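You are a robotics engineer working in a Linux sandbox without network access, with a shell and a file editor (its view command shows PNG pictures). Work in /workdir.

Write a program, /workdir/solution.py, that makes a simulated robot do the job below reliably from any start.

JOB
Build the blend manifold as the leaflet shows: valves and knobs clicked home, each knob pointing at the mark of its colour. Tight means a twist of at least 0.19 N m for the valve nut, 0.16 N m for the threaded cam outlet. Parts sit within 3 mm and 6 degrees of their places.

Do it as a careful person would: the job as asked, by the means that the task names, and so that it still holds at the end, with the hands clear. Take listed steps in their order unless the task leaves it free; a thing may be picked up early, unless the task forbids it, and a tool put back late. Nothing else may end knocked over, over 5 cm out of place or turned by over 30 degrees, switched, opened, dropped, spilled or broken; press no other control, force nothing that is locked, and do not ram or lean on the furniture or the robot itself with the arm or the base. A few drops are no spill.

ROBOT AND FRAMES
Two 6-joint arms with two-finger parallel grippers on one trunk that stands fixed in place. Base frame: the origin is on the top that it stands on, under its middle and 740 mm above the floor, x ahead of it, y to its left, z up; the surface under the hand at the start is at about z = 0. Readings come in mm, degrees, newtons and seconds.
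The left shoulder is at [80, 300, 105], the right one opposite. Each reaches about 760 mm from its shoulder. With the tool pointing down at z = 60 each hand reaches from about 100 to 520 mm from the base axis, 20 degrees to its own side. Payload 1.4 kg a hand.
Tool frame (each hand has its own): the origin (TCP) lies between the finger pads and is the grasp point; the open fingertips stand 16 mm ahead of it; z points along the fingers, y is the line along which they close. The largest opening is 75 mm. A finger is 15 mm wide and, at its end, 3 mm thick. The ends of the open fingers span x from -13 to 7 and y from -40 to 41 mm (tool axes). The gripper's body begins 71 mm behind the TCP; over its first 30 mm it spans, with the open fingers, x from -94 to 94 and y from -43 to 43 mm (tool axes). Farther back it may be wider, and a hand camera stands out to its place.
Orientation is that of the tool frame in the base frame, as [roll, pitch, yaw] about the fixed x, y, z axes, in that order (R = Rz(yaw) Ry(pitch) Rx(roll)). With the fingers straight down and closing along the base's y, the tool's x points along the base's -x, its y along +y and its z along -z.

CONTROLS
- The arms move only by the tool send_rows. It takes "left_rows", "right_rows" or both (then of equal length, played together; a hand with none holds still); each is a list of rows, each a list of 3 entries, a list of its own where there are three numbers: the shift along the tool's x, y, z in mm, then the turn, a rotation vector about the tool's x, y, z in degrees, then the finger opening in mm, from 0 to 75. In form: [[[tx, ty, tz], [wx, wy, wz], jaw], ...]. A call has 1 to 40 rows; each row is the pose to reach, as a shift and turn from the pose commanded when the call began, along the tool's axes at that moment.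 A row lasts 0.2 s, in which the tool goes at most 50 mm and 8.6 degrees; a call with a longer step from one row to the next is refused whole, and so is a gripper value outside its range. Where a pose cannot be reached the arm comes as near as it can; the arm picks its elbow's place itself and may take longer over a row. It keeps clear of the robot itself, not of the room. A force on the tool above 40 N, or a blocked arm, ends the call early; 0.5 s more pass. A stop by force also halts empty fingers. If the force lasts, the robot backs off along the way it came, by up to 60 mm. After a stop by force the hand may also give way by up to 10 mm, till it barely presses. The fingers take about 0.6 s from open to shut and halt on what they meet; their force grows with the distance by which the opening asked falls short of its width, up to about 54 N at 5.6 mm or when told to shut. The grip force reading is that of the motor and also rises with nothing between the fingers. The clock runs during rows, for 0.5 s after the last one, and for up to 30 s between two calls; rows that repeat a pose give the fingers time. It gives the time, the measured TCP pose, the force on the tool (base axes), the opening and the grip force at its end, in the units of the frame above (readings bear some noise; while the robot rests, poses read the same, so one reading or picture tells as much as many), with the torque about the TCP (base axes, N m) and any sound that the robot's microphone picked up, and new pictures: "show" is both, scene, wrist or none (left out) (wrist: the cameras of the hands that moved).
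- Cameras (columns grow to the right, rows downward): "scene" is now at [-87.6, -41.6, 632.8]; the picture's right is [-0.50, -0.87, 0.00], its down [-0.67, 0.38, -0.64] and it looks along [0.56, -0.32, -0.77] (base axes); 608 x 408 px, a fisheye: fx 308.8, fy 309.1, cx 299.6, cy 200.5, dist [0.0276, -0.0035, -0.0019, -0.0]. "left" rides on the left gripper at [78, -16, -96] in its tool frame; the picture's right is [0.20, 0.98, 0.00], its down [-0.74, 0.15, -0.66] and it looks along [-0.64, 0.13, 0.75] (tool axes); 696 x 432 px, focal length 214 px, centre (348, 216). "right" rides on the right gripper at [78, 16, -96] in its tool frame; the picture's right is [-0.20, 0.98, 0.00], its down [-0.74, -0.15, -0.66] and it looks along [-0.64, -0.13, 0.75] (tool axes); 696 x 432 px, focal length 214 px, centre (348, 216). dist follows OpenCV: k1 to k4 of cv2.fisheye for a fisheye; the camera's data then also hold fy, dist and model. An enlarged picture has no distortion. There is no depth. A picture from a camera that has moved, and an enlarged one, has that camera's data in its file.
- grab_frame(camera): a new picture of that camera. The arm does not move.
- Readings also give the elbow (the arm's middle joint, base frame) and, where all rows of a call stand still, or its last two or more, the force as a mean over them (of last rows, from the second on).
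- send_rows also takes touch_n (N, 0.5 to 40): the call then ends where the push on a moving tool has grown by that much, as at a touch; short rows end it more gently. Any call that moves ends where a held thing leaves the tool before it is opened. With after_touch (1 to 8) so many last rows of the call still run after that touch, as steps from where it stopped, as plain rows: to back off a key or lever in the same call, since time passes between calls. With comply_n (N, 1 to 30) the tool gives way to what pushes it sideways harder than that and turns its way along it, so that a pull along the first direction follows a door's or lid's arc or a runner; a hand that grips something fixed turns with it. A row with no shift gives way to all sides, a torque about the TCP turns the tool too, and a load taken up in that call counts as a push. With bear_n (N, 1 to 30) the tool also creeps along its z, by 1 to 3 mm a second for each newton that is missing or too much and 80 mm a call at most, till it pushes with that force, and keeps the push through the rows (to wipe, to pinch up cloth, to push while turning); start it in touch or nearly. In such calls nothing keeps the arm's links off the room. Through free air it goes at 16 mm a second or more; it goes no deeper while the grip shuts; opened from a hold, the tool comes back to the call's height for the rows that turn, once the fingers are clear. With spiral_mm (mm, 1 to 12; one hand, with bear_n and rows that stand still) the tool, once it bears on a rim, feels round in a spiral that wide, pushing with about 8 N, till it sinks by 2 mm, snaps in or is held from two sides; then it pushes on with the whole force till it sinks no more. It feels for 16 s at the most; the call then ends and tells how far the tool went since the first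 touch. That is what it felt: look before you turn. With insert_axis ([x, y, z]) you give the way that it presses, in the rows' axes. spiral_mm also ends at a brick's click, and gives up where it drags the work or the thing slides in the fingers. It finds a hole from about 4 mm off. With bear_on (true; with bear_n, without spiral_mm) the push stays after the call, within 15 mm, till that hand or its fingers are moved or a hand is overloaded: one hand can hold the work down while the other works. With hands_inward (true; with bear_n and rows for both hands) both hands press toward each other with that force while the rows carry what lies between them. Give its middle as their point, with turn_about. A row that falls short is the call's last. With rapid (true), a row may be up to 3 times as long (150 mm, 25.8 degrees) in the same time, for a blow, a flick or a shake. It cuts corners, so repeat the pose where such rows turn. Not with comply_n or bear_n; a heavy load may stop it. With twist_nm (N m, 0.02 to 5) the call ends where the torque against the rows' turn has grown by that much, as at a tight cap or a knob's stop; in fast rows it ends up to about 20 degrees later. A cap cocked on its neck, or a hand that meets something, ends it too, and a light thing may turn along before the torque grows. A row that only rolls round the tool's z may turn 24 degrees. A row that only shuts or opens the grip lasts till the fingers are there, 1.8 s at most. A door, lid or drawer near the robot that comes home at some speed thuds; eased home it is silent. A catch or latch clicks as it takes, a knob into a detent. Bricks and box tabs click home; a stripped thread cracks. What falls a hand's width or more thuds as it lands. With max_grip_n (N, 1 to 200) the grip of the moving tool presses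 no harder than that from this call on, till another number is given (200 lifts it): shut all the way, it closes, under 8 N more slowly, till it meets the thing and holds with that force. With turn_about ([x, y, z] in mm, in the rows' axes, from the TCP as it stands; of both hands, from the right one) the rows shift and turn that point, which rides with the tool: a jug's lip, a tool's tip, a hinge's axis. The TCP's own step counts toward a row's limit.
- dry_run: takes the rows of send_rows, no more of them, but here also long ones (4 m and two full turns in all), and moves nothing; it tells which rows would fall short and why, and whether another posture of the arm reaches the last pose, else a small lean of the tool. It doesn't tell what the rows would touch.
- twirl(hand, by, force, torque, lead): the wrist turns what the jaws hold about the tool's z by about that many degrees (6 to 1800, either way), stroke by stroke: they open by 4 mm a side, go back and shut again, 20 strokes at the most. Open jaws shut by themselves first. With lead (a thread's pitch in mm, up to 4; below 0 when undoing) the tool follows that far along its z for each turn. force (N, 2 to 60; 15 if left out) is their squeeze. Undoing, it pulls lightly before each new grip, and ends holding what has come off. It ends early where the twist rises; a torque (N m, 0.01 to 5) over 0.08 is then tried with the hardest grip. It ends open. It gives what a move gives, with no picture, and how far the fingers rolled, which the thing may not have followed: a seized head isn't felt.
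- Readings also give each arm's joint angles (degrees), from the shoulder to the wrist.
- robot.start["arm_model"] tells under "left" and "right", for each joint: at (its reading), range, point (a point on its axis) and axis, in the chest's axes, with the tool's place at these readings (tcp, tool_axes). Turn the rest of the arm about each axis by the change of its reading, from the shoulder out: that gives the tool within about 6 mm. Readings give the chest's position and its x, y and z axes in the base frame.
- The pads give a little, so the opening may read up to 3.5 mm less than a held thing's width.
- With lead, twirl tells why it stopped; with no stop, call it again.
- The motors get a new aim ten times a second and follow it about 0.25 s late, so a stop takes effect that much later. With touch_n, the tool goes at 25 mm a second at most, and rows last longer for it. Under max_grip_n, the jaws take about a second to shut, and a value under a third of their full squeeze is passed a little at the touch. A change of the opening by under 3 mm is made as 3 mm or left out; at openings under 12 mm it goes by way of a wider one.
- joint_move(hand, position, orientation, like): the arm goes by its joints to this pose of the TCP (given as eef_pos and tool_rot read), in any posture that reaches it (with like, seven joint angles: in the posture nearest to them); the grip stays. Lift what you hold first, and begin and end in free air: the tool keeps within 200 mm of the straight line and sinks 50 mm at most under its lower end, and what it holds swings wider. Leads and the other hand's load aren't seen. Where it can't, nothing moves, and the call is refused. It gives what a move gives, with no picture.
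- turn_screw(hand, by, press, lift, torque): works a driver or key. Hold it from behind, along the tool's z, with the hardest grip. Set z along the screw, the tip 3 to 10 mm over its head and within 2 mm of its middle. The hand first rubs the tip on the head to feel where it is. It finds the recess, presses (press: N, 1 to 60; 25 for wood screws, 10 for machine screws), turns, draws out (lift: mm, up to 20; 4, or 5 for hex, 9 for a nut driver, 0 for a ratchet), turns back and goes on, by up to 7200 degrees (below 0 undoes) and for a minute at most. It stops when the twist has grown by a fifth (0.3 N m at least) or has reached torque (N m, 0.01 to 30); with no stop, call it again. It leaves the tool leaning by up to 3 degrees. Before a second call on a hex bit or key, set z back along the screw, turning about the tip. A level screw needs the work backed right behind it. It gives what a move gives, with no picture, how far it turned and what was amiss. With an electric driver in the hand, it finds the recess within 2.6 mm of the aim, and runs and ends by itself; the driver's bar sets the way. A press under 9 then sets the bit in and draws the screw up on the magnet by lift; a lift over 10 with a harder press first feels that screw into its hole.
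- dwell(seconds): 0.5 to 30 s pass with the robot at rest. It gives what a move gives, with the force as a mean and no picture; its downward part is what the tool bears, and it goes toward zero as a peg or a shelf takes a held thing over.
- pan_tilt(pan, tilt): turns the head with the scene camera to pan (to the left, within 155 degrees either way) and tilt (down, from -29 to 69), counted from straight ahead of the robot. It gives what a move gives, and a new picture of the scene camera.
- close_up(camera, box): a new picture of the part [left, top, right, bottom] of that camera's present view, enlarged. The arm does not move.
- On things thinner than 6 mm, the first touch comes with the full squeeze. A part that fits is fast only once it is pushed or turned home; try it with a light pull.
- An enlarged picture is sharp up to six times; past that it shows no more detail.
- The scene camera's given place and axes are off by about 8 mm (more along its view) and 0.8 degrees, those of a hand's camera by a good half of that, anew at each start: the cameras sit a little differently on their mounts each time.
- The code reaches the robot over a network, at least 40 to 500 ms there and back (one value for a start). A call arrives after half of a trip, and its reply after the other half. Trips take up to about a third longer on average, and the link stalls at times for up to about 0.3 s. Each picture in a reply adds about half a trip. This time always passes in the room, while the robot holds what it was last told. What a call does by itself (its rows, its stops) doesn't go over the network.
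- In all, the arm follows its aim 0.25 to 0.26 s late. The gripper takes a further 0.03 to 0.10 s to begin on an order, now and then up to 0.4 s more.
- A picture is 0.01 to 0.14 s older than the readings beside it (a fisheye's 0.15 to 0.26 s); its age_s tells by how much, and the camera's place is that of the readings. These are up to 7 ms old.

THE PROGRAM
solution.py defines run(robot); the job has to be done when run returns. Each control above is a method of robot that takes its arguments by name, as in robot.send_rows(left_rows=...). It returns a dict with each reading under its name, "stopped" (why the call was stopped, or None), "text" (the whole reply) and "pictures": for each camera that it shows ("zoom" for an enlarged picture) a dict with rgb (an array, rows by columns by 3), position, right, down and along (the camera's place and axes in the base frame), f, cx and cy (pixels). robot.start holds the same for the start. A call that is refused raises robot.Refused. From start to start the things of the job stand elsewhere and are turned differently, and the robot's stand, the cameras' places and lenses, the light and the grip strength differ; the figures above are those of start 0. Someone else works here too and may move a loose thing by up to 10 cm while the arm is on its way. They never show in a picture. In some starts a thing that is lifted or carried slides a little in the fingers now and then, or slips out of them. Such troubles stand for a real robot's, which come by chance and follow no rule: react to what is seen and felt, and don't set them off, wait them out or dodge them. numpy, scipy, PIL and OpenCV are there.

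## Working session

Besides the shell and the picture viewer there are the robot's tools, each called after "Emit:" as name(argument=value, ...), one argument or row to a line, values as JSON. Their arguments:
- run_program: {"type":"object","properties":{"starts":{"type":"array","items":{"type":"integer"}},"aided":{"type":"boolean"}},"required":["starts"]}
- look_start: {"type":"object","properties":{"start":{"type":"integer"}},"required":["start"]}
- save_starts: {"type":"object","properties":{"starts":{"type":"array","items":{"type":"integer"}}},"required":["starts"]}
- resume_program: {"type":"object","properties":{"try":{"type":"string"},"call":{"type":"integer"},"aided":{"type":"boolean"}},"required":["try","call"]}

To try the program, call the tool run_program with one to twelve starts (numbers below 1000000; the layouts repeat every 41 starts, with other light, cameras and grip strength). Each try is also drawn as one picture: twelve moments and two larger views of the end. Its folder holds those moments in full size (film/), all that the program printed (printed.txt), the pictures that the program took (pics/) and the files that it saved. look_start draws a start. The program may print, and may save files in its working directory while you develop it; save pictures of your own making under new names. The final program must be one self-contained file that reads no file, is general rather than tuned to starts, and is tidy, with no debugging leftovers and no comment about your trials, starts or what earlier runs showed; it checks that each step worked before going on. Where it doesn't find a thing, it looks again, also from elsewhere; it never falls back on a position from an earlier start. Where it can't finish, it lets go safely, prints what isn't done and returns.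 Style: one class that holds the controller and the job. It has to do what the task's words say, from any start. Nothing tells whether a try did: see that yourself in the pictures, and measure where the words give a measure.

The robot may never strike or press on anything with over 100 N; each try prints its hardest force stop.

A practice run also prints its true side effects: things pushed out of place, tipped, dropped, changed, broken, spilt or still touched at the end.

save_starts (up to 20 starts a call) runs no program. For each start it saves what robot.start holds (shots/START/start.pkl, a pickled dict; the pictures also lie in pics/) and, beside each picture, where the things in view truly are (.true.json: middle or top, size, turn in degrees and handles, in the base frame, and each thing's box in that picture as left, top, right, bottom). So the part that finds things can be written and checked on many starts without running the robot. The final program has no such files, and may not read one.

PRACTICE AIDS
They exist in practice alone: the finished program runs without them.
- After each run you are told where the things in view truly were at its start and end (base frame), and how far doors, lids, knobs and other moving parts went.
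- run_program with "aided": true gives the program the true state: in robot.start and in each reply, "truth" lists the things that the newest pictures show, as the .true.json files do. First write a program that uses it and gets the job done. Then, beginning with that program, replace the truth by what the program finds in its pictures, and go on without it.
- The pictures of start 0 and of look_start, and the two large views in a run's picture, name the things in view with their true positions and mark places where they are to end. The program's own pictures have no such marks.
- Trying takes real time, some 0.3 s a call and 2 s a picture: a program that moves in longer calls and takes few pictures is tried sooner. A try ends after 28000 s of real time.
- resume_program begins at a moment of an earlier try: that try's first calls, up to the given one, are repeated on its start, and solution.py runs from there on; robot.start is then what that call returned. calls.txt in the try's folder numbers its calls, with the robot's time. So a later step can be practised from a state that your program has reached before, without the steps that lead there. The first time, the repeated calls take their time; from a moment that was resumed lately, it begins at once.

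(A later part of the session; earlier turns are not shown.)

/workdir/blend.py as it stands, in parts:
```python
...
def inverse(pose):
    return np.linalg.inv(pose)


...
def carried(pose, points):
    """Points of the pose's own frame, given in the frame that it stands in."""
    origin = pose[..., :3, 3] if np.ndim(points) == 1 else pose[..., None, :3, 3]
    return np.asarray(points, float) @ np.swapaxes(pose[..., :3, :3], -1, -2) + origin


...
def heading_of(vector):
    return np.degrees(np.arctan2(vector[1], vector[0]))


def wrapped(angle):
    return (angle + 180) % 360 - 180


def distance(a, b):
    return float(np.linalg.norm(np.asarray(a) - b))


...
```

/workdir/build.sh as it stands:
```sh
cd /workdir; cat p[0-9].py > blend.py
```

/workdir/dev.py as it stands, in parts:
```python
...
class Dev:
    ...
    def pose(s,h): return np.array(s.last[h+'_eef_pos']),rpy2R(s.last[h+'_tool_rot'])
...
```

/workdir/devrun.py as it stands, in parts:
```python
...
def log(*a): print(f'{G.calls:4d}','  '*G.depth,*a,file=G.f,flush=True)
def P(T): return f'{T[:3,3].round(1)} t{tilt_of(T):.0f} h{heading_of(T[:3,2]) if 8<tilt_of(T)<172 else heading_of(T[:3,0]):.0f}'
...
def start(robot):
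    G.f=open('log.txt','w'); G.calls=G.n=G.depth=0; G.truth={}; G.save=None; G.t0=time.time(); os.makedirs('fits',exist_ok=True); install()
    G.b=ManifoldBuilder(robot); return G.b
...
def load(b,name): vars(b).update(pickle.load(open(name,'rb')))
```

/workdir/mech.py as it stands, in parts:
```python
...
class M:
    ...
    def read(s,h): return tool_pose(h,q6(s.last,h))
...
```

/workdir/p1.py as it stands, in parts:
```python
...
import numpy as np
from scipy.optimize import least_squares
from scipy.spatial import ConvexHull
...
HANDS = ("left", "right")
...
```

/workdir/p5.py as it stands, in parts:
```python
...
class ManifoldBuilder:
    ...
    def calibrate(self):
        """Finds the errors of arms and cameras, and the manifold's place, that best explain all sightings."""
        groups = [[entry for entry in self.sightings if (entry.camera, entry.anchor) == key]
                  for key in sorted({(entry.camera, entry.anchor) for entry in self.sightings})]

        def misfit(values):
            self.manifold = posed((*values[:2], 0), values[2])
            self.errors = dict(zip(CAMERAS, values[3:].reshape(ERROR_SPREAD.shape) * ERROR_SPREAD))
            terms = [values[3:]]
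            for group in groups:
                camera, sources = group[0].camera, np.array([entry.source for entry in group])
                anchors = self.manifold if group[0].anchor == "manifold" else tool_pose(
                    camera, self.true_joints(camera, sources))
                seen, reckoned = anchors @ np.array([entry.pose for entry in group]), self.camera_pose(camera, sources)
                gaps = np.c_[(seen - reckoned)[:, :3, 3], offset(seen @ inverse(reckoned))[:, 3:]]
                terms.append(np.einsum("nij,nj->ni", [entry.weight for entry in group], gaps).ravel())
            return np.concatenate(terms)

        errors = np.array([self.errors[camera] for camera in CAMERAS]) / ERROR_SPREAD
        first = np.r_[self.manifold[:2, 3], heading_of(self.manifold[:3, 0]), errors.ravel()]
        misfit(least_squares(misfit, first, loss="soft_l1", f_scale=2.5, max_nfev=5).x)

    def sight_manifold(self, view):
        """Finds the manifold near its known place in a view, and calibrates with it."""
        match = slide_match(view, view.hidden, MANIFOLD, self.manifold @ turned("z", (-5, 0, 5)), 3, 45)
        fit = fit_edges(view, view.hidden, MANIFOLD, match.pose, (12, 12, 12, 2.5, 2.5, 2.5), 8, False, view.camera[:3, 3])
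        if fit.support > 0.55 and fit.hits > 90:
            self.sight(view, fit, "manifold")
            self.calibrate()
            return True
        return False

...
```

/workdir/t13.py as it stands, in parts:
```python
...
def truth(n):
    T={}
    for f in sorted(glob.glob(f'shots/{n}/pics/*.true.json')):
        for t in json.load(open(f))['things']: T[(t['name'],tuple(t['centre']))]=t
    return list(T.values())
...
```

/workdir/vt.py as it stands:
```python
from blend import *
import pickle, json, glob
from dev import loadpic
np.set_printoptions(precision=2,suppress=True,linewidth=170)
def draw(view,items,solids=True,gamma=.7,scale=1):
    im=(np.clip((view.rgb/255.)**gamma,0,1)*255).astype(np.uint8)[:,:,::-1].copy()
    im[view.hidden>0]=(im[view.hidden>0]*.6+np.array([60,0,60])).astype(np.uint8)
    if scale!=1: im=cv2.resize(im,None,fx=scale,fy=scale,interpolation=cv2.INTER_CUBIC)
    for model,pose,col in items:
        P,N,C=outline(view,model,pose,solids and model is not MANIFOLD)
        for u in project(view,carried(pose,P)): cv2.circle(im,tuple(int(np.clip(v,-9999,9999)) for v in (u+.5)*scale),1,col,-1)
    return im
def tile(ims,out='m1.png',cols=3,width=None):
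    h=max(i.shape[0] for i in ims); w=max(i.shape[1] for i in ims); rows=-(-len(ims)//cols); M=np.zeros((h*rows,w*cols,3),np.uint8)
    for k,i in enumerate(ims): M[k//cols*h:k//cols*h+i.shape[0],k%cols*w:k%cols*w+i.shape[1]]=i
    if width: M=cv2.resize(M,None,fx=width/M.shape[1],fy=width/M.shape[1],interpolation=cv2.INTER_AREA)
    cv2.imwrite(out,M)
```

Emit:
run_program(
  starts=[2,4,5,6,15,17,22,24],
)

```text
start 2: the program ran to its end; ended at 139 s after 78 calls; force stops 0; side effects: none; picture: runs/029_start2/film.png
truly, at the start (base frame, mm): check ball middle [472.0, 177.0, 8.0], turned -136.0 degrees; check ball middle [288.0, 203.0, 22.0], turned 12.0 degrees; check ball middle [464.0, -46.0, 8.0], turned -146.0 degrees; metering valve middle [322.0, 151.0, 23.0], turned -114.0 degrees; blue knob middle [276.0, -647.0, 10.0], turned -68.0 degrees; metering valve middle [461.0, 72.0, 14.0], turned 87.0 degrees; valve nut middle [200.0, -333.0, 9.0], turned -88.0 degrees; yellow knob middle [439.0, -376.0, 10.0], turned -142.0 degrees; metering valve middle [362.0, 31.0, 16.0], turned 170.0 degrees; valve nut middle [466.0, -494.0, 9.0], turned -95.0 degrees; green knob middle [369.0, -456.0, 10.0], turned -174.0 degrees; threaded cam outlet middle [74.0, 141.0, 14.0], turned 99.0 degrees; manifold parts board middle [325.0, 160.0, 9.0], turned -89.0 degrees; leaflet middle [631.0, -131.0, 133.0], turned -87.0 degrees
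truly, at the end (base frame, mm): check ball middle [472.0, 177.0, 8.0], turned -136.0 degrees; check ball middle [288.0, 203.0, 22.0], turned 12.0 degrees; check ball middle [464.0, -46.0, 8.0], turned -146.0 degrees; metering valve middle [322.0, 151.0, 23.0], turned -114.0 degrees; valve nut middle [209.0, -425.0, 9.0], turned -72.0 degrees; blue knob middle [276.0, -647.0, 10.0], turned -68.0 degrees; metering valve middle [461.0, 72.0, 14.0], turned 87.0 degrees; valve nut middle [200.0, -333.0, 9.0], turned -88.0 degrees; yellow knob middle [439.0, -376.0, 10.0], turned -142.0 degrees; metering valve middle [362.0, 31.0, 16.0], turned 170.0 degrees; valve nut middle [466.0, -494.0, 9.0], turned -95.0 degrees; green knob middle [369.0, -456.0, 10.0], turned -174.0 degrees; threaded cam outlet middle [74.0, 141.0, 14.0], turned 99.0 degrees

start 4: the program ran to its end; ended at 138 s after 80 calls; force stops 0; side effects: none; picture: runs/029_start4/film.png
truly, at the start (base frame, mm): check ball middle [428.0, 139.0, 17.0], turned 17.0 degrees; check ball middle [438.0, -46.0, 8.0], turned 60.0 degrees; check ball middle [374.0, -72.0, 8.0], turned 135.0 degrees; metering valve middle [201.0, 225.0, 14.0], turned 2.0 degrees; valve nut middle [553.0, -395.0, 9.0], turned -126.0 degrees; blue knob middle [190.0, -534.0, 10.0], turned -129.0 degrees; metering valve middle [432.0, 182.0, 20.0], turned 34.0 degrees; valve nut middle [368.0, -344.0, 9.0], turned 35.0 degrees; yellow knob middle [470.0, -363.0, 10.0], turned -43.0 degrees; metering valve middle [218.0, 44.0, 14.0], turned -1.0 degrees; valve nut middle [510.0, -521.0, 9.0], turned -55.0 degrees; green knob middle [421.0, -467.0, 10.0], turned 52.0 degrees; threaded cam outlet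 middle [251.0, 296.0, 14.0], turned -15.0 degrees; manifold parts board middle [388.0, 159.0, 9.0], turned -95.0 degrees; leaflet middle [595.0, -95.0, 133.0], turned -93.0 degrees
truly, at the end (base frame, mm): check ball middle [428.0, 139.0, 17.0], turned 17.0 degrees; check ball middle [438.0, -46.0, 8.0], turned 60.0 degrees; metering valve middle [201.0, 225.0, 14.0], turned 2.0 degrees; valve nut middle [553.0, -395.0, 9.0], turned -126.0 degrees; blue knob middle [190.0, -534.0, 10.0], turned -129.0 degrees; metering valve middle [432.0, 182.0, 20.0], turned 34.0 degrees; valve nut middle [368.0, -344.0, 9.0], turned 35.0 degrees; yellow knob middle [470.0, -363.0, 10.0], turned -43.0 degrees; metering valve middle [218.0, 44.0, 14.0], turned -1.0 degrees; valve nut middle [510.0, -521.0, 9.0], turned -55.0 degrees; green knob middle [421.0, -467.0, 10.0], turned 52.0 degrees; threaded cam outlet middle [251.0, 296.0, 14.0], turned -15.0 degrees

start 5: the program ran to its end; ended at 172 s after 79 calls; force stops 0; side effects: none; picture: runs/029_start5/film.png
truly, at the start (base frame, mm): check ball middle [464.0, 44.0, 8.0], turned -35.0 degrees; check ball middle [490.0, 54.0, 8.0], turned 176.0 degrees; metering valve middle [313.0, 262.0, 12.0], turned 12.0 degrees; valve nut middle [173.0, -412.0, 9.0], turned -55.0 degrees; blue knob middle [563.0, -583.0, 10.0], turned 119.0 degrees; metering valve middle [414.0, 3.0, 12.0], turned -147.0 degrees; valve nut middle [210.0, -331.0, 9.0], turned 45.0 degrees; yellow knob middle [472.0, -412.0, 10.0], turned 15.0 degrees; metering valve middle [248.0, -40.0, 14.0], turned -53.0 degrees; valve nut middle [322.0, -536.0, 9.0], turned 54.0 degrees; green knob middle [397.0, -472.0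, 10.0], turned -9.0 degrees; threaded cam outlet middle [485.0, 102.0, 14.0], turned 49.0 degrees; manifold parts board middle [294.0, 81.0, 9.0], turned -100.0 degrees
truly, at the end (base frame, mm): check ball middle [464.0, 44.0, 8.0], turned -35.0 degrees; check ball middle [490.0, 54.0, 8.0], turned 176.0 degrees; metering valve middle [313.0, 262.0, 12.0], turned 12.0 degrees; valve nut middle [173.0, -412.0, 9.0], turned -55.0 degrees; blue knob middle [563.0, -583.0, 10.0], turned 119.0 degrees; metering valve middle [414.0, 3.0, 12.0], turned -147.0 degrees; valve nut middle [210.0, -331.0, 9.0], turned 45.0 degrees; yellow knob middle [472.0, -412.0, 10.0], turned 15.0 degrees; metering valve middle [248.0, -40.0, 14.0], turned -53.0 degrees; valve nut middle [322.0, -536.0, 9.0], turned 54.0 degrees; green knob middle [397.0, -472.0, 10.0], turned -9.0 degrees; threaded cam outlet middle [485.0, 102.0, 14.0], turned 49.0 degrees

start 6: the program ran to its end; ended at 162 s after 78 calls; force stops 0; side effects: none; picture: runs/029_start6/film.png
truly, at the start (base frame, mm): check ball middle [378.0, 56.0, 17.0], turned 45.0 degrees; check ball middle [439.0, -160.0, 8.0], turned 148.0 degrees; metering valve middle [384.0, 196.0, 12.0], turned 88.0 degrees; valve nut middle [248.0, -293.0, 9.0], turned -3.0 degrees; blue knob middle [334.0, -682.0, 10.0], turned 46.0 degrees; metering valve middle [225.0, 40.0, 14.0], turned 69.0 degrees; valve nut middle [344.0, -542.0, 9.0], turned 76.0 degrees; yellow knob middle [231.0, -363.0, 10.0], turned -118.0 degrees; metering valve middle [277.0, -81.0, 12.0], turned 128.0 degrees; valve nut middle [471.0, -330.0, 9.0], turned 52.0 degrees; green knob middle [407.0, -477.0, 10.0], turned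 -105.0 degrees; threaded cam outlet middle [478.0, -252.0, 14.0], turned -80.0 degrees; manifold parts board middle [348.0, 63.0, 9.0], turned -104.0 degrees; leaflet middle [638.0, -143.0, 133.0], turned -91.0 degrees
truly, at the end (base frame, mm): check ball middle [211.0, 113.0, 8.0], turned -157.0 degrees; check ball middle [378.0, 56.0, 17.0], turned 45.0 degrees; metering valve middle [384.0, 196.0, 12.0], turned 88.0 degrees; valve nut middle [248.0, -293.0, 9.0], turned -3.0 degrees; blue knob middle [334.0, -682.0, 10.0], turned 46.0 degrees; metering valve middle [225.0, 40.0, 14.0], turned 69.0 degrees; valve nut middle [344.0, -542.0, 9.0], turned 76.0 degrees; yellow knob middle [231.0, -363.0, 10.0], turned -118.0 degrees; metering valve middle [277.0, -81.0, 12.0], turned 128.0 degrees; valve nut middle [471.0, -330.0, 9.0], turned 52.0 degrees; green knob middle [407.0, -477.0, 10.0], turned -105.0 degrees; threaded cam outlet middle [478.0, -252.0, 14.0], turned -80.0 degrees

start 15: the program ran to its end; ended at 147 s after 79 calls; force stops 0; side effects: none; picture: runs/029_start15/film.png
truly, at the start (base frame, mm): check ball middle [157.0, 204.0, 8.0], turned 36.0 degrees; metering valve middle [238.0, 145.0, 11.0], turned -38.0 degrees; valve nut middle [323.0, -329.0, 9.0], turned 167.0 degrees; metering valve middle [274.0, 163.0, 14.0], turned 47.0 degrees; valve nut middle [689.0, -383.0, 9.0], turned -140.0 degrees; yellow knob middle [613.0, -216.0, 10.0], turned 26.0 degrees; metering valve middle [373.0, 131.0, 12.0], turned -17.0 degrees; valve nut middle [393.0, -421.0, 9.0], turned -38.0 degrees; green knob middle [690.0, -294.0, 10.0], turned 74.0 degrees; threaded cam outlet middle [384.0, 202.0, 14.0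], turned 32.0 degrees; manifold parts board middle [211.0, 33.0, 9.0], turned -44.0 degrees; leaflet middle [647.0, 10.0, 133.0], turned -38.0 degrees
truly, at the end (base frame, mm): check ball middle [158.0, -41.0, 8.0], turned -141.0 degrees; metering valve middle [238.0, 145.0, 11.0], turned -38.0 degrees; valve nut middle [323.0, -329.0, 9.0], turned 167.0 degrees; blue knob middle [685.0, -473.0, 10.0], turned -116.0 degrees; metering valve middle [274.0, 163.0, 14.0], turned 47.0 degrees; valve nut middle [689.0, -383.0, 9.0], turned -140.0 degrees; yellow knob middle [613.0, -216.0, 10.0], turned 26.0 degrees; metering valve middle [373.0, 131.0, 12.0], turned -17.0 degrees; valve nut middle [393.0, -421.0, 9.0], turned -38.0 degrees; green knob middle [690.0, -294.0, 10.0], turned 74.0 degrees; threaded cam outlet middle [384.0, 202.0, 14.0], turned 32.0 degrees; scrap tray middle [-516.0, 799.0, 20.0], turned -45.0 degrees

start 17: the program ran to its end; ended at 143 s after 79 calls; force stops 0; side effects: none; picture: runs/029_start17/film.png
truly, at the start (base frame, mm): check ball middle [458.0, 128.0, 8.0], turned 78.0 degrees; check ball middle [513.0, -99.0, 8.0], turned -88.0 degrees; metering valve middle [523.0, 62.0, 14.0], turned 140.0 degrees; valve nut middle [359.0, -589.0, 9.0], turned 80.0 degrees; blue knob middle [346.0, -656.0, 10.0], turned -69.0 degrees; metering valve middle [514.0, 3.0, 14.0], turned -17.0 degrees; valve nut middle [504.0, -328.0, 9.0], turned 123.0 degrees; yellow knob middle [428.0, -494.0, 10.0], turned -152.0 degrees; metering valve middle [496.0, -159.0, 12.0], turned -65.0 degrees; valve nut middle [107.0, -424.0, 9.0], turned -37.0 degrees; green knob middle [528.0, -510.0, 10.0], turned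 4.0 degrees; threaded cam outlet middle [547.0, 137.0, 14.0], turned -20.0 degrees; leaflet middle [666.0, -209.0, 133.0], turned -90.0 degrees; manifold parts board middle [234.0, 55.0, 9.0], turned -112.0 degrees
truly, at the end (base frame, mm): check ball middle [458.0, 128.0, 8.0], turned 78.0 degrees; check ball middle [193.0, -4.0, 17.0], turned -163.0 degrees; check ball middle [513.0, -99.0, 8.0], turned -88.0 degrees; metering valve middle [523.0, 62.0, 14.0], turned 140.0 degrees; valve nut middle [359.0, -589.0, 9.0], turned 80.0 degrees; blue knob middle [346.0, -656.0, 10.0], turned -69.0 degrees; metering valve middle [514.0, 3.0, 14.0], turned -17.0 degrees; valve nut middle [504.0, -328.0, 9.0], turned 123.0 degrees; yellow knob middle [428.0, -494.0, 10.0], turned -152.0 degrees; metering valve middle [496.0, -159.0, 12.0], turned -65.0 degrees; valve nut middle [107.0, -424.0, 9.0], turned -37.0 degrees; green knob middle [528.0, -510.0, 10.0], turned 4.0 degrees; threaded cam outlet middle [547.0, 137.0, 14.0], turned -20.0 degrees

start 22: the program ran to its end; ended at 164 s after 78 calls; force stops 0; side effects: none; picture: runs/029_start22/film.png
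truly, at the start (base frame, mm): check ball middle [362.0, -30.0, 8.0], turned -114.0 degrees; check ball middle [379.0, -145.0, 8.0], turned 21.0 degrees; metering valve middle [97.0, 8.0, 21.0], turned 124.0 degrees; valve nut middle [230.0, -649.0, 9.0], turned -159.0 degrees; blue knob middle [132.0, -661.0, 10.0], turned 75.0 degrees; metering valve middle [395.0, 28.0, 14.0], turned 39.0 degrees; valve nut middle [483.0, -621.0, 9.0], turned -156.0 degrees; yellow knob middle [264.0, -522.0, 10.0], turned -25.0 degrees; metering valve middle [200.0, -98.0, 20.0], turned -135.0 degrees; valve nut middle [407.0, -471.0, 9.0], turned 163.0 degrees; green knob middle [25.0, -441.0, 10.0], turned 82.0 degrees; threaded cam outlet middle [551.0, -38.0, 14.0], turned 165.0 degrees; leaflet middle [598.0, -309.0, 133.0], turned -91.0 degrees; manifold parts board middle [167.0, -34.0, 9.0], turned -57.0 degrees
truly, at the end (base frame, mm): metering valve middle [97.0, 8.0, 21.0], turned 124.0 degrees; valve nut middle [230.0, -649.0, 9.0], turned -159.0 degrees; blue knob middle [132.0, -661.0, 10.0], turned 75.0 degrees; metering valve middle [395.0, 28.0, 14.0], turned 39.0 degrees; valve nut middle [483.0, -621.0, 9.0], turned -156.0 degrees; yellow knob middle [264.0, -522.0, 10.0], turned -25.0 degrees; metering valve middle [200.0, -98.0, 20.0], turned -135.0 degrees; valve nut middle [407.0, -471.0, 9.0], turned 163.0 degrees; green knob middle [25.0, -441.0, 10.0], turned 82.0 degrees; threaded cam outlet middle [551.0, -38.0, 14.0], turned 165.0 degrees

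start 24: the program ran to its end; ended at 137 s after 77 calls; force stops 0; side effects: none; picture: runs/029_start24/film.png
truly, at the start (base frame, mm): check ball middle [356.0, 127.0, 8.0], turned -66.0 degrees; metering valve middle [238.0, 192.0, 14.0], turned 47.0 degrees; valve nut middle [437.0, -311.0, 9.0], turned 40.0 degrees; blue knob middle [719.0, -342.0, 10.0], turned -19.0 degrees; metering valve middle [306.0, 159.0, 14.0], turned 78.0 degrees; valve nut middle [609.0, -535.0, 9.0], turned 9.0 degrees; yellow knob middle [589.0, -144.0, 10.0], turned -169.0 degrees; metering valve middle [311.0, 34.0, 12.0], turned 108.0 degrees; valve nut middle [380.0, -355.0, 9.0], turned -84.0 degrees; green knob middle [631.0, -332.0, 10.0], turned 168.0 degrees; threaded cam outlet middle [370.0, 49.0, 14.0], turned 36.0 degrees; manifold parts board middle [189.0, 69.0, 9.0], turned -46.0 degrees; leaflet middle [666.0, -5.0, 133.0], turned -43.0 degrees
truly, at the end (base frame, mm): check ball middle [250.0, 125.0, 8.0], turned -111.0 degrees; check ball middle [356.0, 127.0, 8.0], turned -66.0 degrees; check ball middle [136.0, 25.0, 8.0], turned -121.0 degrees; metering valve middle [238.0, 192.0, 14.0], turned 47.0 degrees; valve nut middle [437.0, -311.0, 9.0], turned 40.0 degrees; blue knob middle [719.0, -342.0, 10.0], turned -19.0 degrees; metering valve middle [306.0, 159.0, 14.0], turned 78.0 degrees; valve nut middle [609.0, -535.0, 9.0], turned 9.0 degrees; yellow knob middle [589.0, -144.0, 10.0], turned -169.0 degrees; metering valve middle [311.0, 34.0, 12.0], turned 108.0 degrees; valve nut middle [380.0, -355.0, 9.0], turned -84.0 degrees; green knob middle [631.0, -332.0, 10.0], turned 168.0 degrees; threaded cam outlet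 middle [370.0, 49.0, 14.0], turned 36.0 degrees; scrap tray middle [-516.0, 799.0, 20.0], turned -45.0 degrees
```

```bash
cd /workdir; cat > t24.py <<'E'
import sys,glob,pickle
from t13 import truth
from devrun import *
K={'check ball':'ball','metering valve':'valve','valve nut':'nut','threaded cam outlet':'outlet','blue knob':'blue','yellow knob':'yellow','green knob':'green'}
for d in sorted(glob.glob(f'runs/{sys.argv[1]}_*')):
    n=int(d.split('start')[1])%41
    try: S=pickle.load(open(d+'/prepared.pkl','rb'))
    except Exception: print(n,open(d+'/log.txt').read()[-300:]); continue
    L=S['loose']; T=truth(n); o=[]
    for t in T:
        if t['name'] in K:
            m=[p for p in L if p.kind==K[t['name']] and distance(p.pose[:3,3],t['centre'])<15]
            if not m: o.append(f"MISS {K[t['name']]}{t['centre']}")
    ex=[f'{p.kind}{p.pose[:3,3].round()}' for p in L if min(distance(p.pose[:3,3],t['centre']) for t in T)>15]
    lf=[t for t in T if t['name']=='leaflet']; bd=[t for t in T if 'board' in t['name']]
    print(n,'man',P(S['manifold']),'n',len(L),*o,'extra',*ex,'| leaflet',lf and (carried(inverse(S['leaflet']),lf[0]['centre'])[:2],round(lf[0]['yaw']+90-heading_of(S['leaflet'][:3,0]))),'board',S['board'] is not None and bd and (carried(inverse(S['board']),bd[0]['centre'])[:2],round(wrapped(bd[0]['yaw']+90-heading_of(S['board'][:3,0])))),'sightings',len(S['sightings']))
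E
python t24.py 029
```

```text
15 man [ 429.  -137.4    0. ] t0 h45 n 13 extra ball[161. -35.   8.] ball[ 243. -218.    8.] blue[ 695. -465.   10.] | leaflet (array([92.5, -8. ]), 0) board (array([-4.3, -5.8]), 0) sightings 23
17 man [ 348.5 -250.5    0. ] t0 h0 n 12 MISS nut[107.0, -424.0, 9.0] extra ball[193.   0.  15.] | leaflet (array([101.5,  -0.4]), 0) board (array([4.7, 0.1]), 0) sightings 23
2 man [ 354.  -146.4    0. ] t0 h1 n 13 MISS blue[276.0, -647.0, 10.0] extra nut[ 215. -423.   10.] blue[ 292. -642.   10.] | leaflet (array([ 97.9, -14.6]), -1) board (array([ 0.6, -9.5]), -2) sightings 22
22 man [ 318.1 -285.9    0. ] t0 h1 n 12 MISS ball[362.0, -30.0, 8.0] MISS ball[379.0, -145.0, 8.0] MISS valve[97.0, 8.0, 21.0] MISS nut[230.0, -649.0, 9.0] MISS blue[132.0, -661.0, 10.0] MISS valve[395.0, 28.0, 14.0] MISS nut[483.0, -621.0, 9.0] MISS yellow[264.0, -522.0, 10.0] MISS valve[200.0, -98.0, 20.0] MISS nut[407.0, -471.0, 9.0] MISS green[25.0, -441.0, 10.0] MISS outlet[551.0, -38.0, 14.0] extra valve[111.  25.  18.] valve[406.  50.  14.] valve[213. -79.  20.] ball[373.  -9.   8.] ball[ 182. -300.    8.] nut[ 256. -637.   10.] blue[ 152. -650.   10.] yellow[ 289. -506.   10.] ball[ 395. -126.    8.] nut[ 427. -451.   10.] nut[ 506. -600.   10.] outlet[565. -15.  14.] | leaflet (array([ 85.4, -24.3]), 0) board (array([-16.6, -18.4]), -1) sightings 23
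24 man [ 421.8 -143.1    0. ] t0 h45 n 13 extra ball[244. 125.   8.] ball[135.  29.   8.] | leaflet (array([98.1, -1.1]), -2) board (array([ 4.1, -2.6]), 0) sightings 23
4 man [ 298.8 -160.2    0. ] t0 h-1 n 12 MISS ball[374.0, -72.0, 8.0] extra | leaflet (array([99. , 12.7]), 2) board (array([-3.4,  5.4]), 1) sightings 23
5 man [ 362.3 -260.4    0. ] t0 h-0 n 13 MISS ball[464.0, 44.0, 8.0] MISS ball[490.0, 54.0, 8.0] MISS valve[313.0, 262.0, 12.0] MISS nut[173.0, -412.0, 9.0] MISS blue[563.0, -583.0, 10.0] MISS valve[414.0, 3.0, 12.0] MISS nut[210.0, -331.0, 9.0] MISS valve[248.0, -40.0, 14.0] MISS nut[322.0, -536.0, 9.0] MISS green[397.0, -472.0, 10.0] MISS outlet[485.0, 102.0, 14.0] extra valve[328. 268.  11.] outlet[500. 107.  14.] valve[264. -43.  12.] ball[479.  40.   8.] ball[ 256. -149.    8.] ball[505.  49.   8.] nut[ 185. -422.   10.] nut[ 223. -341.   10.] nut[ 334. -547.   10.] valve[432.  -1.  11.] blue[ 575. -594.   10.] green[ 414. -473.   10.] | leaflet [] board (array([-11.4,  -6.7]), 0) sightings 21
6 man [ 341.6 -260.9    0. ] t0 h-0 n 14 extra ball[209. 104.   8.] ball[ 390. -157.   53.] | leaflet (array([105.1,   6.9]), 0) board (array([ 0.4, 10.5]), 1) sightings 23
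```

```bash
cd /workdir && for n in 22 5; do grep -v '^ *[0-9]* *\. ' runs/029_start$n/log.txt | grep -v -e '-> True' -e 'sight_manifold {' -e loose -e observe -e 'sight_fingers [lr]' -e furn | cut -c1-150; done; python - <<'E'
import pickle
for n in (0,22,5):
    s=pickle.load(open(f'/workdir/shots/{n}/start.pkl','rb')); print({k:s[k] for k in s if 'chest' in k}, s['arm_model']['right']['joints'][0] if 'joints' in s['arm_model']['right'] else list(s['arm_model']['right'].items())[:1], s['pictures']['scene']['position'])
E
```

```text
   0  prepare
   2    find_manifold
   6        fit 0006_1_man sight_manifold s0.91 n 407 [ 318.4 -286.9    9.7] t1 h0 d [-7.6  1.7  9.7] [ 0.7 -1.   0.4]
   6     -> {name=scene}
   8    calibrate_arm right
  12        fit 0012_4_other sight_fingers s0.88 n 91 [ 251.1 -170.4  203.8] t165 h34 d [ 0.2 -1.9  0.6] [ 0.4  0.2 -0.2]
  14        fit 0014_5_other sight_fingers s0.88 n 99 [ 252.2 -169.   203.3] t165 h35 d [ 1.  -0.6 -0.4] [ 0.3  0.1 -0.2]
  16        fit 0016_6_man sight_manifold s0.91 n 286 [ 302.5 -307.1   -1.2] t1 h3 d [ 4.5  2.3 -1.2] [-1.1 -0.2  2. ]
  18        fit 0018_7_man sight_manifold s0.95 n 271 [ 302.7 -303.6   -1.7] t1 h3 d [ 6.4  4.4 -1.7] [-0.6  0.3  2.1]
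  20        fit 0020_8_man sight_manifold s0.88 n 325 [ 299.3 -309.7   -3.6] t1 h3 d [ 3.6  5.  -3.6] [-0.8 -0.5 -2.7]
  22        fit 0022_9_man sight_manifold s0.83 n 243 [ 306.9 -306.3   -6.5] t1 h3 d [ 6.1  9.4 -6.5] [ 0.1 -0.8 -2.5]
  24        fit 0024_10_man sight_manifold s0.73 n 269 [ 306.  -311.7   -7. ] t3 h3 d [-0.4  9.  -7. ] [-0.4 -2.5 -2.8]
  26        fit 0026_11_man sight_manifold s0.72 n 271 [ 305.1 -310.1   -1.7] t1 h3 d [-0.1  5.6 -1.7] [-0.3 -0.9 -2.5]
  28        fit 0028_12_man sight_manifold s0.93 n 301 [ 310.9 -308.1   -2.9] t3 h3 d [ 6.8  4.4 -2.9] [-0.9 -2.6  2. ]
  30        fit 0030_13_man sight_manifold s0.76 n 278 [ 303.1 -294.1   -3.5] t0 h3 d [-0.4  2.5 -3.5] [ 0.3 -0.2 -2.6]
  32        fit 0032_14_man sight_manifold s0.79 n 252 [ 304.2 -311.6   -2.2] t2 h3 d [ 1.7  5.  -2.2] [-1.7 -0.6  2.4]
  32       man [ 318.1 -285.9    0. ] t0 h1 
        left [-0.  0.  0.  0. -0. -0.  0. -0.  0.  0. -0. -0. -0. -0.  0.  0. -0. -0.] 
        right [ 1.22 -0.23 -0.02 -0.02  0.26  0.25 -0.01  0.06  0.06  0.06 -0.01  0.02  0.    0.    0.    0.   -0.    0.  ] 
        scene [-6.65  2.29  6.83 -0.31  0.41 -1.01 -0.    0.   -0.   -0.    0.    0.   -0.    0.   -0.   -0.   -0.   -0.  ]
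  32    calibrate_arm left
  38        fit 0038_15_other sight_fingers s0.86 n 88 [246.2 166.3 205.7] t165 h-34 d [-5.6  1.   2.1] [-0.2  0.1  0.1]
  40        fit 0040_16_other sight_fingers s0.93 n 97 [247.  166.9 205.9] t165 h-35 d [-5.2  0.9  2. ] [-0.2  0.1  0.1]
  42        fit 0042_17_man sight_manifold s0.78 n 193 [ 293.8 -304.6    2.3] t2 h0 d [1.7 8.2 2.3] [-1.   1.5 -0.5]
  44        fit 0044_18_man sight_manifold s0.81 n 217 [ 292.2 -305.3    2.3] t2 h0 d [-1.7 11.9  2.3] [-0.8  2.  -5.6]
  46        fit 0046_19_man sight_manifold s0.71 n 140 [ 292.1 -304.7    0.7] t2 h0 d [ 2.3 -0.7  0.7] [-0.9  1.4 -5.8]
  48        fit 0048_20_man sight_manifold s0.92 n 254 [ 290.7 -306.2    5.5] t2 h0 d [-2.2 10.9  5.5] [-0.9  1.7 -0.5]
  50        fit 0050_21_man sight_manifold s0.95 n 254 [ 290.8 -309.9    2.6] t2 h0 d [-1.5  2.   2.6] [-0.9  2.  -0.4]
  52        fit 0052_22_man sight_manifold s0.84 n 239 [ 292.6 -311.3    5.9] t2 h0 d [0.9 7.4 5.9] [-0.9  2.1 -0.7]
  54        fit 0054_23_man sight_manifold s0.85 n 226 [ 289.3 -311.5    7. ] t2 h-0 d [-6.7  7.5  7. ] [-1.1  2.2 -0.9]
  57        fit 0057_24_man sight_manifold s0.60 n 166 [ 300.8 -304.9    6.5] t1 h0 d [ 6.4 15.8  6.5] [-1.   0.4 -0.5]
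  59        fit 0059_25_man sight_manifold s0.68 n 167 [ 299.2 -305.     8.4] t2 h0 d [ 7.1 21.7  8.4] [-1.3  0.8 -0.6]
  59       man [ 318.1 -285.9    0. ] t0 h1 
        left [-0.  0.  0.  0. -0. -0.  0. -0.  0.  0. -0. -0. -0. -0.  0.  0. -0. -0.] 
        right [ 1.22 -0.23 -0.02 -0.02  0.26  0.25 -0.01  0.06  0.06  0.06 -0.01  0.02  0.    0.    0.    0.   -0.    0.  ] 
        scene [-6.65  2.29  6.83 -0.31  0.41 -1.01 -0.    0.   -0.   -0.    0.    0.   -0.    0.   -0.   -0.   -0.   -0.  ]
  78  real 115.30486273765564 board [170.4  -9.4  -0.4] t0 h34 leaflet [ 609.1 -284.9    0. ] t0 h-1
   0  prepare
   2    find_manifold
   6        fit 0006_1_man sight_manifold s0.91 n 405 [ 353.4 -260.3  -11.8] t1 h0 d [  4.1  -4.3 -11.8] [0.  0.8 0. ]
   6     -> {name=scene}
   8    calibrate_arm right
  12        fit 0012_4_other sight_fingers s0.80 n 89 [ 248.4 -167.1  200.5] t165 h34 d [ 0.1 -0.7 -2.6] [ 0.4  0.1 -0.2]
  14        fit 0014_5_other sight_fingers s0.84 n 93 [ 249.2 -166.2  202.4] t165 h36 d [ 0.9  0.2 -0.7] [ 0.1  0.1 -0.1]
  16        fit 0016_6_man sight_manifold s0.90 n 359 [ 348.4 -257.2   -5.4] t2 h-2 d [ 1.5  0.  -5.4] [-0.1  1.5  2.8]
  18        fit 0018_7_man sight_manifold s0.90 n 266 [ 376.1 -246.3    1.9] t3 h1 d [ 1.3 -3.7  1.9] [ 0.3 -2.5  1.7]
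  20        fit 0020_8_man sight_manifold s0.84 n 346 [ 374.6 -238.6    8.1] t3 h1 d [-1.8 -5.4  8.1] [ 1.3 -2.2  1.6]
  22        fit 0022_9_man sight_manifold s0.77 n 267 [ 372.9 -244.8   11.2] t2 h1 d [ 0.1 -7.5 11.2] [ 0.5 -2.   1.2]
  24        fit 0024_10_man sight_manifold s0.86 n 247 [ 375.6 -254.5    8.7] t2 h1 d [-2.3 -5.7  8.7] [-0.7 -2.1 -3.6]
  27        fit 0027_11_man sight_manifold s0.88 n 234 [ 362.1 -267.9   -5.8] t3 h1 d [ 2.2  2.5 -5.8] [-3.3 -0.4 -3.5]
  29        fit 0029_12_man sight_manifold s0.85 n 313 [ 373.8 -262.8   -0.9] t3 h1 d [-1.2  2.7 -0.9] [-2.1 -2.2  1. ]
  31        fit 0031_13_man sight_manifold s0.93 n 349 [ 375.8 -254.6   -1.8] t3 h1 d [-0.8 -5.5 -1.8] [-1.  -2.6  1.4]
  33        fit 0033_14_man sight_manifold s0.62 n 139 [ 377.2 -254.5    3.5] t3 h1 d [2.6 0.  3.5] [-1.2 -3.1  1.5]
  33       man [ 362.4 -260.7    0. ] t0 h-0 
        left [-0.  0.  0.  0. -0. -0. -0. -0.  0. -0.  0.  0.  0. -0.  0.  0. -0. -0.] 
        right [-0.34  1.99 -1.63 -0.14  0.3   0.21  1.1   0.15 -2.   -2.68  1.19 -2.52 -0.    0.   -0.06 -0.   -0.    0.  ] 
        scene [-0.99 -3.43 -4.77  0.71 -0.25  0.36  0.   -0.   -0.   -0.   -0.   -0.   -0.    0.    0.   -0.    0.    0.  ]
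  33    calibrate_arm left
  39        fit 0039_15_other sight_fingers s0.96 n 98 [246.3 167.1 202.3] t165 h-36 d [-2.7  0.5  0.4] [-0.1  0.1 -0.1]
  41        fit 0041_16_other sight_fingers s0.90 n 94 [246.4 165.7 203.2] t165 h-36 d [-2.4  0.4  0.4] [-0.   0.1 -0. ]
  43        fit 0043_17_man sight_manifold s0.92 n 249 [ 345.8 -234.7  -17.7] t3 h1 d [ 12.5 -24.3 -17.7] [1.9 2.8 1.3]
  45        fit 0045_18_man sight_manifold s0.88 n 243 [ 347.6 -237.2  -20.6] t3 h1 d [ 16.3 -22.6 -20.6] [1.9 2.8 1.3]
  47        fit 0047_19_man sight_manifold s0.93 n 255 [ 356.  -235.   -14.9] t2 h1 d [ 12.3 -17.7 -14.9] [1.9 1.5 1.1]
  49        fit 0049_20_man sight_manifold s0.45 n 87 [ 339.  -237.9  -11.7] t4 h2 d [  2.8  -8.8 -11.7] [ 3.3  2.2 -3.1]
  49       -> False
  51        fit 0051_21_man sight_manifold s0.73 n 201 [ 338.  -248.5   -8. ] t1 h1 d [ -1.8 -15.9  -8. ] [ 0.7  1.3 -4. ]
  53        fit 0053_22_man sight_manifold s0.16 n 64 [ 352.5 -216.7   -7.2] t2 h-0 d [ 1.3 -2.8 -7.2] [-1.5  1.4  0.1]
  53       -> False
  55        fit 0055_23_man sight_manifold s0.78 n 250 [ 346.9 -232.5  -19.7] t4 h1 d [  2.  -24.4 -19.7] [1.9 3.2 1.2]
  57        fit 0057_24_man sight_manifold s0.80 n 220 [ 359.4 -271.    16.2] t2 h-1 d [-2.7 31.2 16.2] [-2.2 -0.  -0.6]
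  60        fit 0060_25_man sight_manifold s0.84 n 376 [ 361.  -254.3  -14.9] t1 h0 d [  1.2  -5.2 -14.9] [1.  1.  0.4]
  60       man [ 362.3 -260.4    0. ] t0 h-0 
        left [ 0.03  0.12  2.08 -0.05 -0.04  0.04  0.54  0.79 -1.42 -2.69  0.66 -0.74  0.    0.02 -0.04 -0.01 -0.   -0.  ] 
        right [ 0.18  1.7  -2.02 -0.06  0.37  0.24 -0.7   0.07 -1.33 -1.28 -0.36 -2.52 -0.   -0.01 -0.03  0.   -0.    0.  ] 
        scene [-0.89 -3.34 -4.67  0.71 -0.24  0.35  0.   -0.   -0.   -0.   -0.   -0.   -0.    0.    0.   -0.    0.    0.  ]
  79  real 121.86105418205261 board [306.4  85.7  -0.3] t0 h-10 leaflet [ 655.1 -179.9    0. ] t0 h-3
{'chest position': [-0.1, 0.1, 105.1], 'chest axes': [[1.0, 0.0, 0.0], [0.0, 1.0, 0.0], [0.0, 0.0, 1.0]]} [('at', [-25.64, 7.64, 0.0, 95.1, 77.41, 90.23, -25.33])] [-87.6 -41.6 632.8]
{'chest position': [0.0, -0.0, 105.2], 'chest axes': [[1.0, 0.0, 0.0], [0.0, 1.0, 0.0], [0.0, 0.0, 1.0]]} [('at', [0.25, 24.81, 0.0, 72.86, 81.84, 89.62, 0.26])] [-97.8 -23.7 614.8]
{'chest position': [-0.0, -0.1, 104.9], 'chest axes': [[1.0, 0.0, 0.0], [0.0, 1.0, 0.0], [0.0, 0.0, 1.0]]} [('at', [-33.27, 6.53, 0.0, 96.41, 77.1, 90.32, -32.99])] [-74.5 -37.8 649.6]
```

```bash
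cd /workdir && python - <<'E'
s=open('p5.py').read()
old=s[s.index("        first = np.r_[self.manifold[:2, 3]"):s.index("    def sight_manifold")]
s=s.replace(old,'''        values = np.r_[self.manifold[:2, 3], heading_of(self.manifold[:3, 0]), errors.ravel()]
        slopes, weights = approx_fprime(values, misfit, 1e-4), 1
        for _ in range(8):
            values -= np.linalg.solve(weights * slopes.T @ slopes, weights * slopes.T @ misfit(values))
            weights = 1 / np.hypot(1, misfit(values) / 2.5)
        self.residual = misfit(values)

''')
open('p5.py','w').write(s)
s=open('p1.py').read()
s=s.replace("import least_squares","import approx_fprime")
open('p1.py','w').write(s)
E
sh build.sh; cat > t25.py <<'E'
import sys,glob,pickle,time
from t13 import truth
from devrun import *
K={'check ball':'ball','metering valve':'valve','valve nut':'nut','threaded cam outlet':'outlet','blue knob':'blue','yellow knob':'yellow','green knob':'green'}
for d in sorted(glob.glob('runs/02[89]_*')):
    n=int(d.split('start')[1]); b=ManifoldBuilder.__new__(ManifoldBuilder); vars(b).update(pickle.load(open(d+'/prepared.pkl','rb')))
    m0=b.manifold; t0=time.time(); b.calibrate(); dt=time.time()-t0; b.calibrate()
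    r=b.residual[54:].reshape(-1,6); print(n,P(m0),'->',P(b.manifold),f'{dt:.2f}s rms',np.sqrt((r**2).mean(0)),'max',abs(r).max().round(1))
    for c in HANDS: print('    ',np.array2string(b.errors[c][:12],precision=1),np.array2string(b.errors[c][13:17],precision=2))
E
python t25.py
```

```text
0 [ 302.4 -201.5    0. ] t0 h1 -> [ 302.4 -201.5    0. ] t0 h1 0.20s rms [1.3 0.9 1.7 1.6 1.  0.9] max 3.7
     [ 4.1  1.8 -1.6  0.6 -0.1 -0.  -0.4 -0.1 -0.7  1.2  1.4  0.1] [-0.03  0.14 -0.09  0.09]
     [ 3.2 -3.4 -0.9 -0.2  0.7 -0.2  0.2  0.3 -0.8 -0.3 -0.   1.9] [-0.12  0.06 -0.01  0.04]
15 [ 429.  -137.4    0. ] t0 h45 -> [ 434.1 -150.     0. ] t0 h44 0.19s rms [1.7 1.  1.3 1.2 0.8 1.3] max 5.6
     [-1.2 -0.9  6.9 -0.1 -0.8  0.   0.8  0.   0.3 -3.2 -0.3 -3.8] [-0.04 -0.16 -0.04  0.13]
     [-2.1 -0.5 -6.5  0.   0.2 -0.3 -1.5  0.2 -0.5 -0.3 -0.5  1.9] [-0.07 -0.03  0.01  0.1 ]
17 [ 348.5 -250.5    0. ] t0 h0 -> [ 336.1 -263.6    0. ] t0 h-2 0.19s rms [1.2 1.  0.9 1.2 1.2 0.8] max 3.4
     [-3.3 -0.7 -4.6  0.3 -0.1  0.3  2.1  0.5 -1.  -1.1  1.5 -2.8] [-0.08  0.11  0.01  0.07]
     [ 4.4  0.1 -7.7  0.  -0.2 -0.3 -1.6  0.   1.2  3.2  0.1 -2.6] [-0.11 -0.14 -0.12  0.13]
2 [ 354.  -146.4    0. ] t0 h1 -> [ 354.  -146.4    0. ] t0 h1 0.22s rms [1.4 0.5 1.7 0.6 1.1 1.2] max 4.2
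     [ 0.4  1.  -2.8  0.1 -0.2  0.2 -1.4 -0.3  0.6  1.3  0.6 -1.9] [-0.02  0.04 -0.07  0.1 ]
     [ 1.1 -7.7 -2.5  0.4  0.3  0.2  0.3  0.3 -0.8 -1.1 -1.2  4.1] [-0.1   0.05  0.28  0.12]
22 [ 318.1 -285.9    0. ] t0 h1 -> [ 291.1 -307.8    0. ] t0 h-1 0.19s rms [1.7 1.1 1.5 1.4 1.2 1.2] max 5.0
     [ 2.   1.1  4.8 -0.1 -0.4 -0.   1.3  0.5 -0.4  0.3  1.6 -0.7] [-0.07  0.08  0.05  0.14]
     [ 1.  -1.  -0.1 -0.4  0.3  0.3 -1.1 -0.4  0.5  2.   0.1  3.3] [-0.06 -0.08 -0.06  0.08]
24 [ 421.8 -143.1    0. ] t0 h45 -> [ 421.8 -143.1    0. ] t0 h45 0.18s rms [1.8 1.  1.9 1.1 0.9 1.1] max 5.8
     [  4.5   0.1 -11.4  -0.1   0.1   0.    0.   -0.4   0.1   0.9   0.6  -0.1] [-0.05  0.05  0.07  0.19]
     [ 4.5  2.4 -2.6 -0.   0.4  0.1 -1.3 -0.1  0.3  1.8 -2.9 -1.2] [-0.06 -0.06  0.05 -0.01]
4 [ 298.8 -160.2    0. ] t0 h-1 -> [ 298.8 -160.2    0. ] t0 h-1 0.19s rms [1.7 1.1 1.7 1.9 1.2 1. ] max 4.7
     [ 0.4 -1.8 -8.3 -0.1  0.1  0.2  1.   0.9  0.1 -0.6  0.5 -1.4] [-0.09 -0.24 -0.05  0.04]
     [-1.   0.5 -5.3 -0.4  0.   0.  -1.3  0.5 -0.1  1.3  0.9  0.8] [-0.12 -0.03 -0.04 -0.03]
5 [ 362.3 -260.4    0. ] t0 h-0 -> [ 356.2 -259.8    0. ] t0 h-1 0.19s rms [1.2 0.7 1.9 1.3 1.2 0.9] max 7.3
     [ 0.4  1.3  1.9  0.2 -0.1  0.2  1.1  0.9 -1.8 -2.5  0.8 -0.8] [-0.08  0.14 -0.04 -0.02]
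     [ 0.5  3.  -2.2  0.4  0.2  0.2 -0.8 -0.7 -0.3 -1.5 -0.2 -2.5] [-0.06  0.06 -0.01  0.04]
6 [ 341.6 -260.9    0. ] t0 h-0 -> [ 341.6 -260.9    0. ] t0 h-0 0.20s rms [0.9 0.8 1.3 1.5 1.  1.1] max 3.4
     [-2.9 -1.1 -3.9  0.1  0.2  0.2 -0.4  0.3  0.   1.7 -1.6  1.4] [-0.06  0.    0.06 -0.03]
     [  1.1  -2.7 -10.3  -0.2  -0.3  -0.3  -0.7   0.4   0.    2.   -0.8  -6.4] [-0.14 -0.01  0.07  0.05]
```

```bash
cd /workdir && cat > t26.py <<'E'
import sys,glob,pickle,time,copy
from devrun import *
out=[]
for d in sorted(glob.glob('runs/02[89]_*')):
    b=ManifoldBuilder.__new__(ManifoldBuilder); vars(b).update(pickle.load(open(d+'/prepared.pkl','rb'))); b.calibrate(); S0=b.sightings
    def cost(s,dz):
        b.sightings=copy.deepcopy(S0)
        for e in b.sightings:
            if e.anchor=='manifold': c=np.array([0,0,46.]); e.pose[:3,3]=(e.pose[:3,3]-c)*s+c+[0,0,dz]
        b.calibrate(); r=b.residual; return (2*2.5**2*(np.hypot(1,r/2.5)-1)).sum()
    X=[(s,dz) for s in(-1,0,1) for dz in(-1,0,1)]; y=[cost(1+.008*s,2*dz) for s,dz in X]
    A=np.array([[1,s,z,s*s,s*z,z*z] for s,z in X]); c=np.linalg.lstsq(A,y,rcond=None)[0]; out.append(c)
    m=np.linalg.solve([[2*c[3],c[4]],[c[4],2*c[5]]],-c[1:3]); print(d[-7:],'scale %.4f dz %.1f'%(1+.008*m[0],2*m[1]),'cost',round(y[4]),round(c@[1,m[0],m[1],m[0]**2,m[0]*m[1],m[1]**2]),flush=True)
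c=np.sum(out,0); m=np.linalg.solve([[2*c[3],c[4]],[c[4],2*c[5]]],-c[1:3]); print('all scale %.4f dz %.1f'%(1+.008*m[0],2*m[1]))
E
python t26.py
```

```text
_start0 scale 0.9983 dz 2.2 cost 202 199
start15 scale 0.9974 dz 2.0 cost 203 198
start17 scale 1.0004 dz -0.8 cost 173 173
_start2 scale 0.9966 dz 4.0 cost 176 167
start22 scale 1.0005 dz 0.5 cost 228 228
start24 scale 0.9935 dz 5.5 cost 227 194
_start4 scale 0.9949 dz 3.4 cost 263 251
_start5 scale 0.9982 dz -1.4 cost 160 157
_start6 scale 0.9997 dz 3.7 cost 179 170
all scale 0.9976 dz 2.1
```

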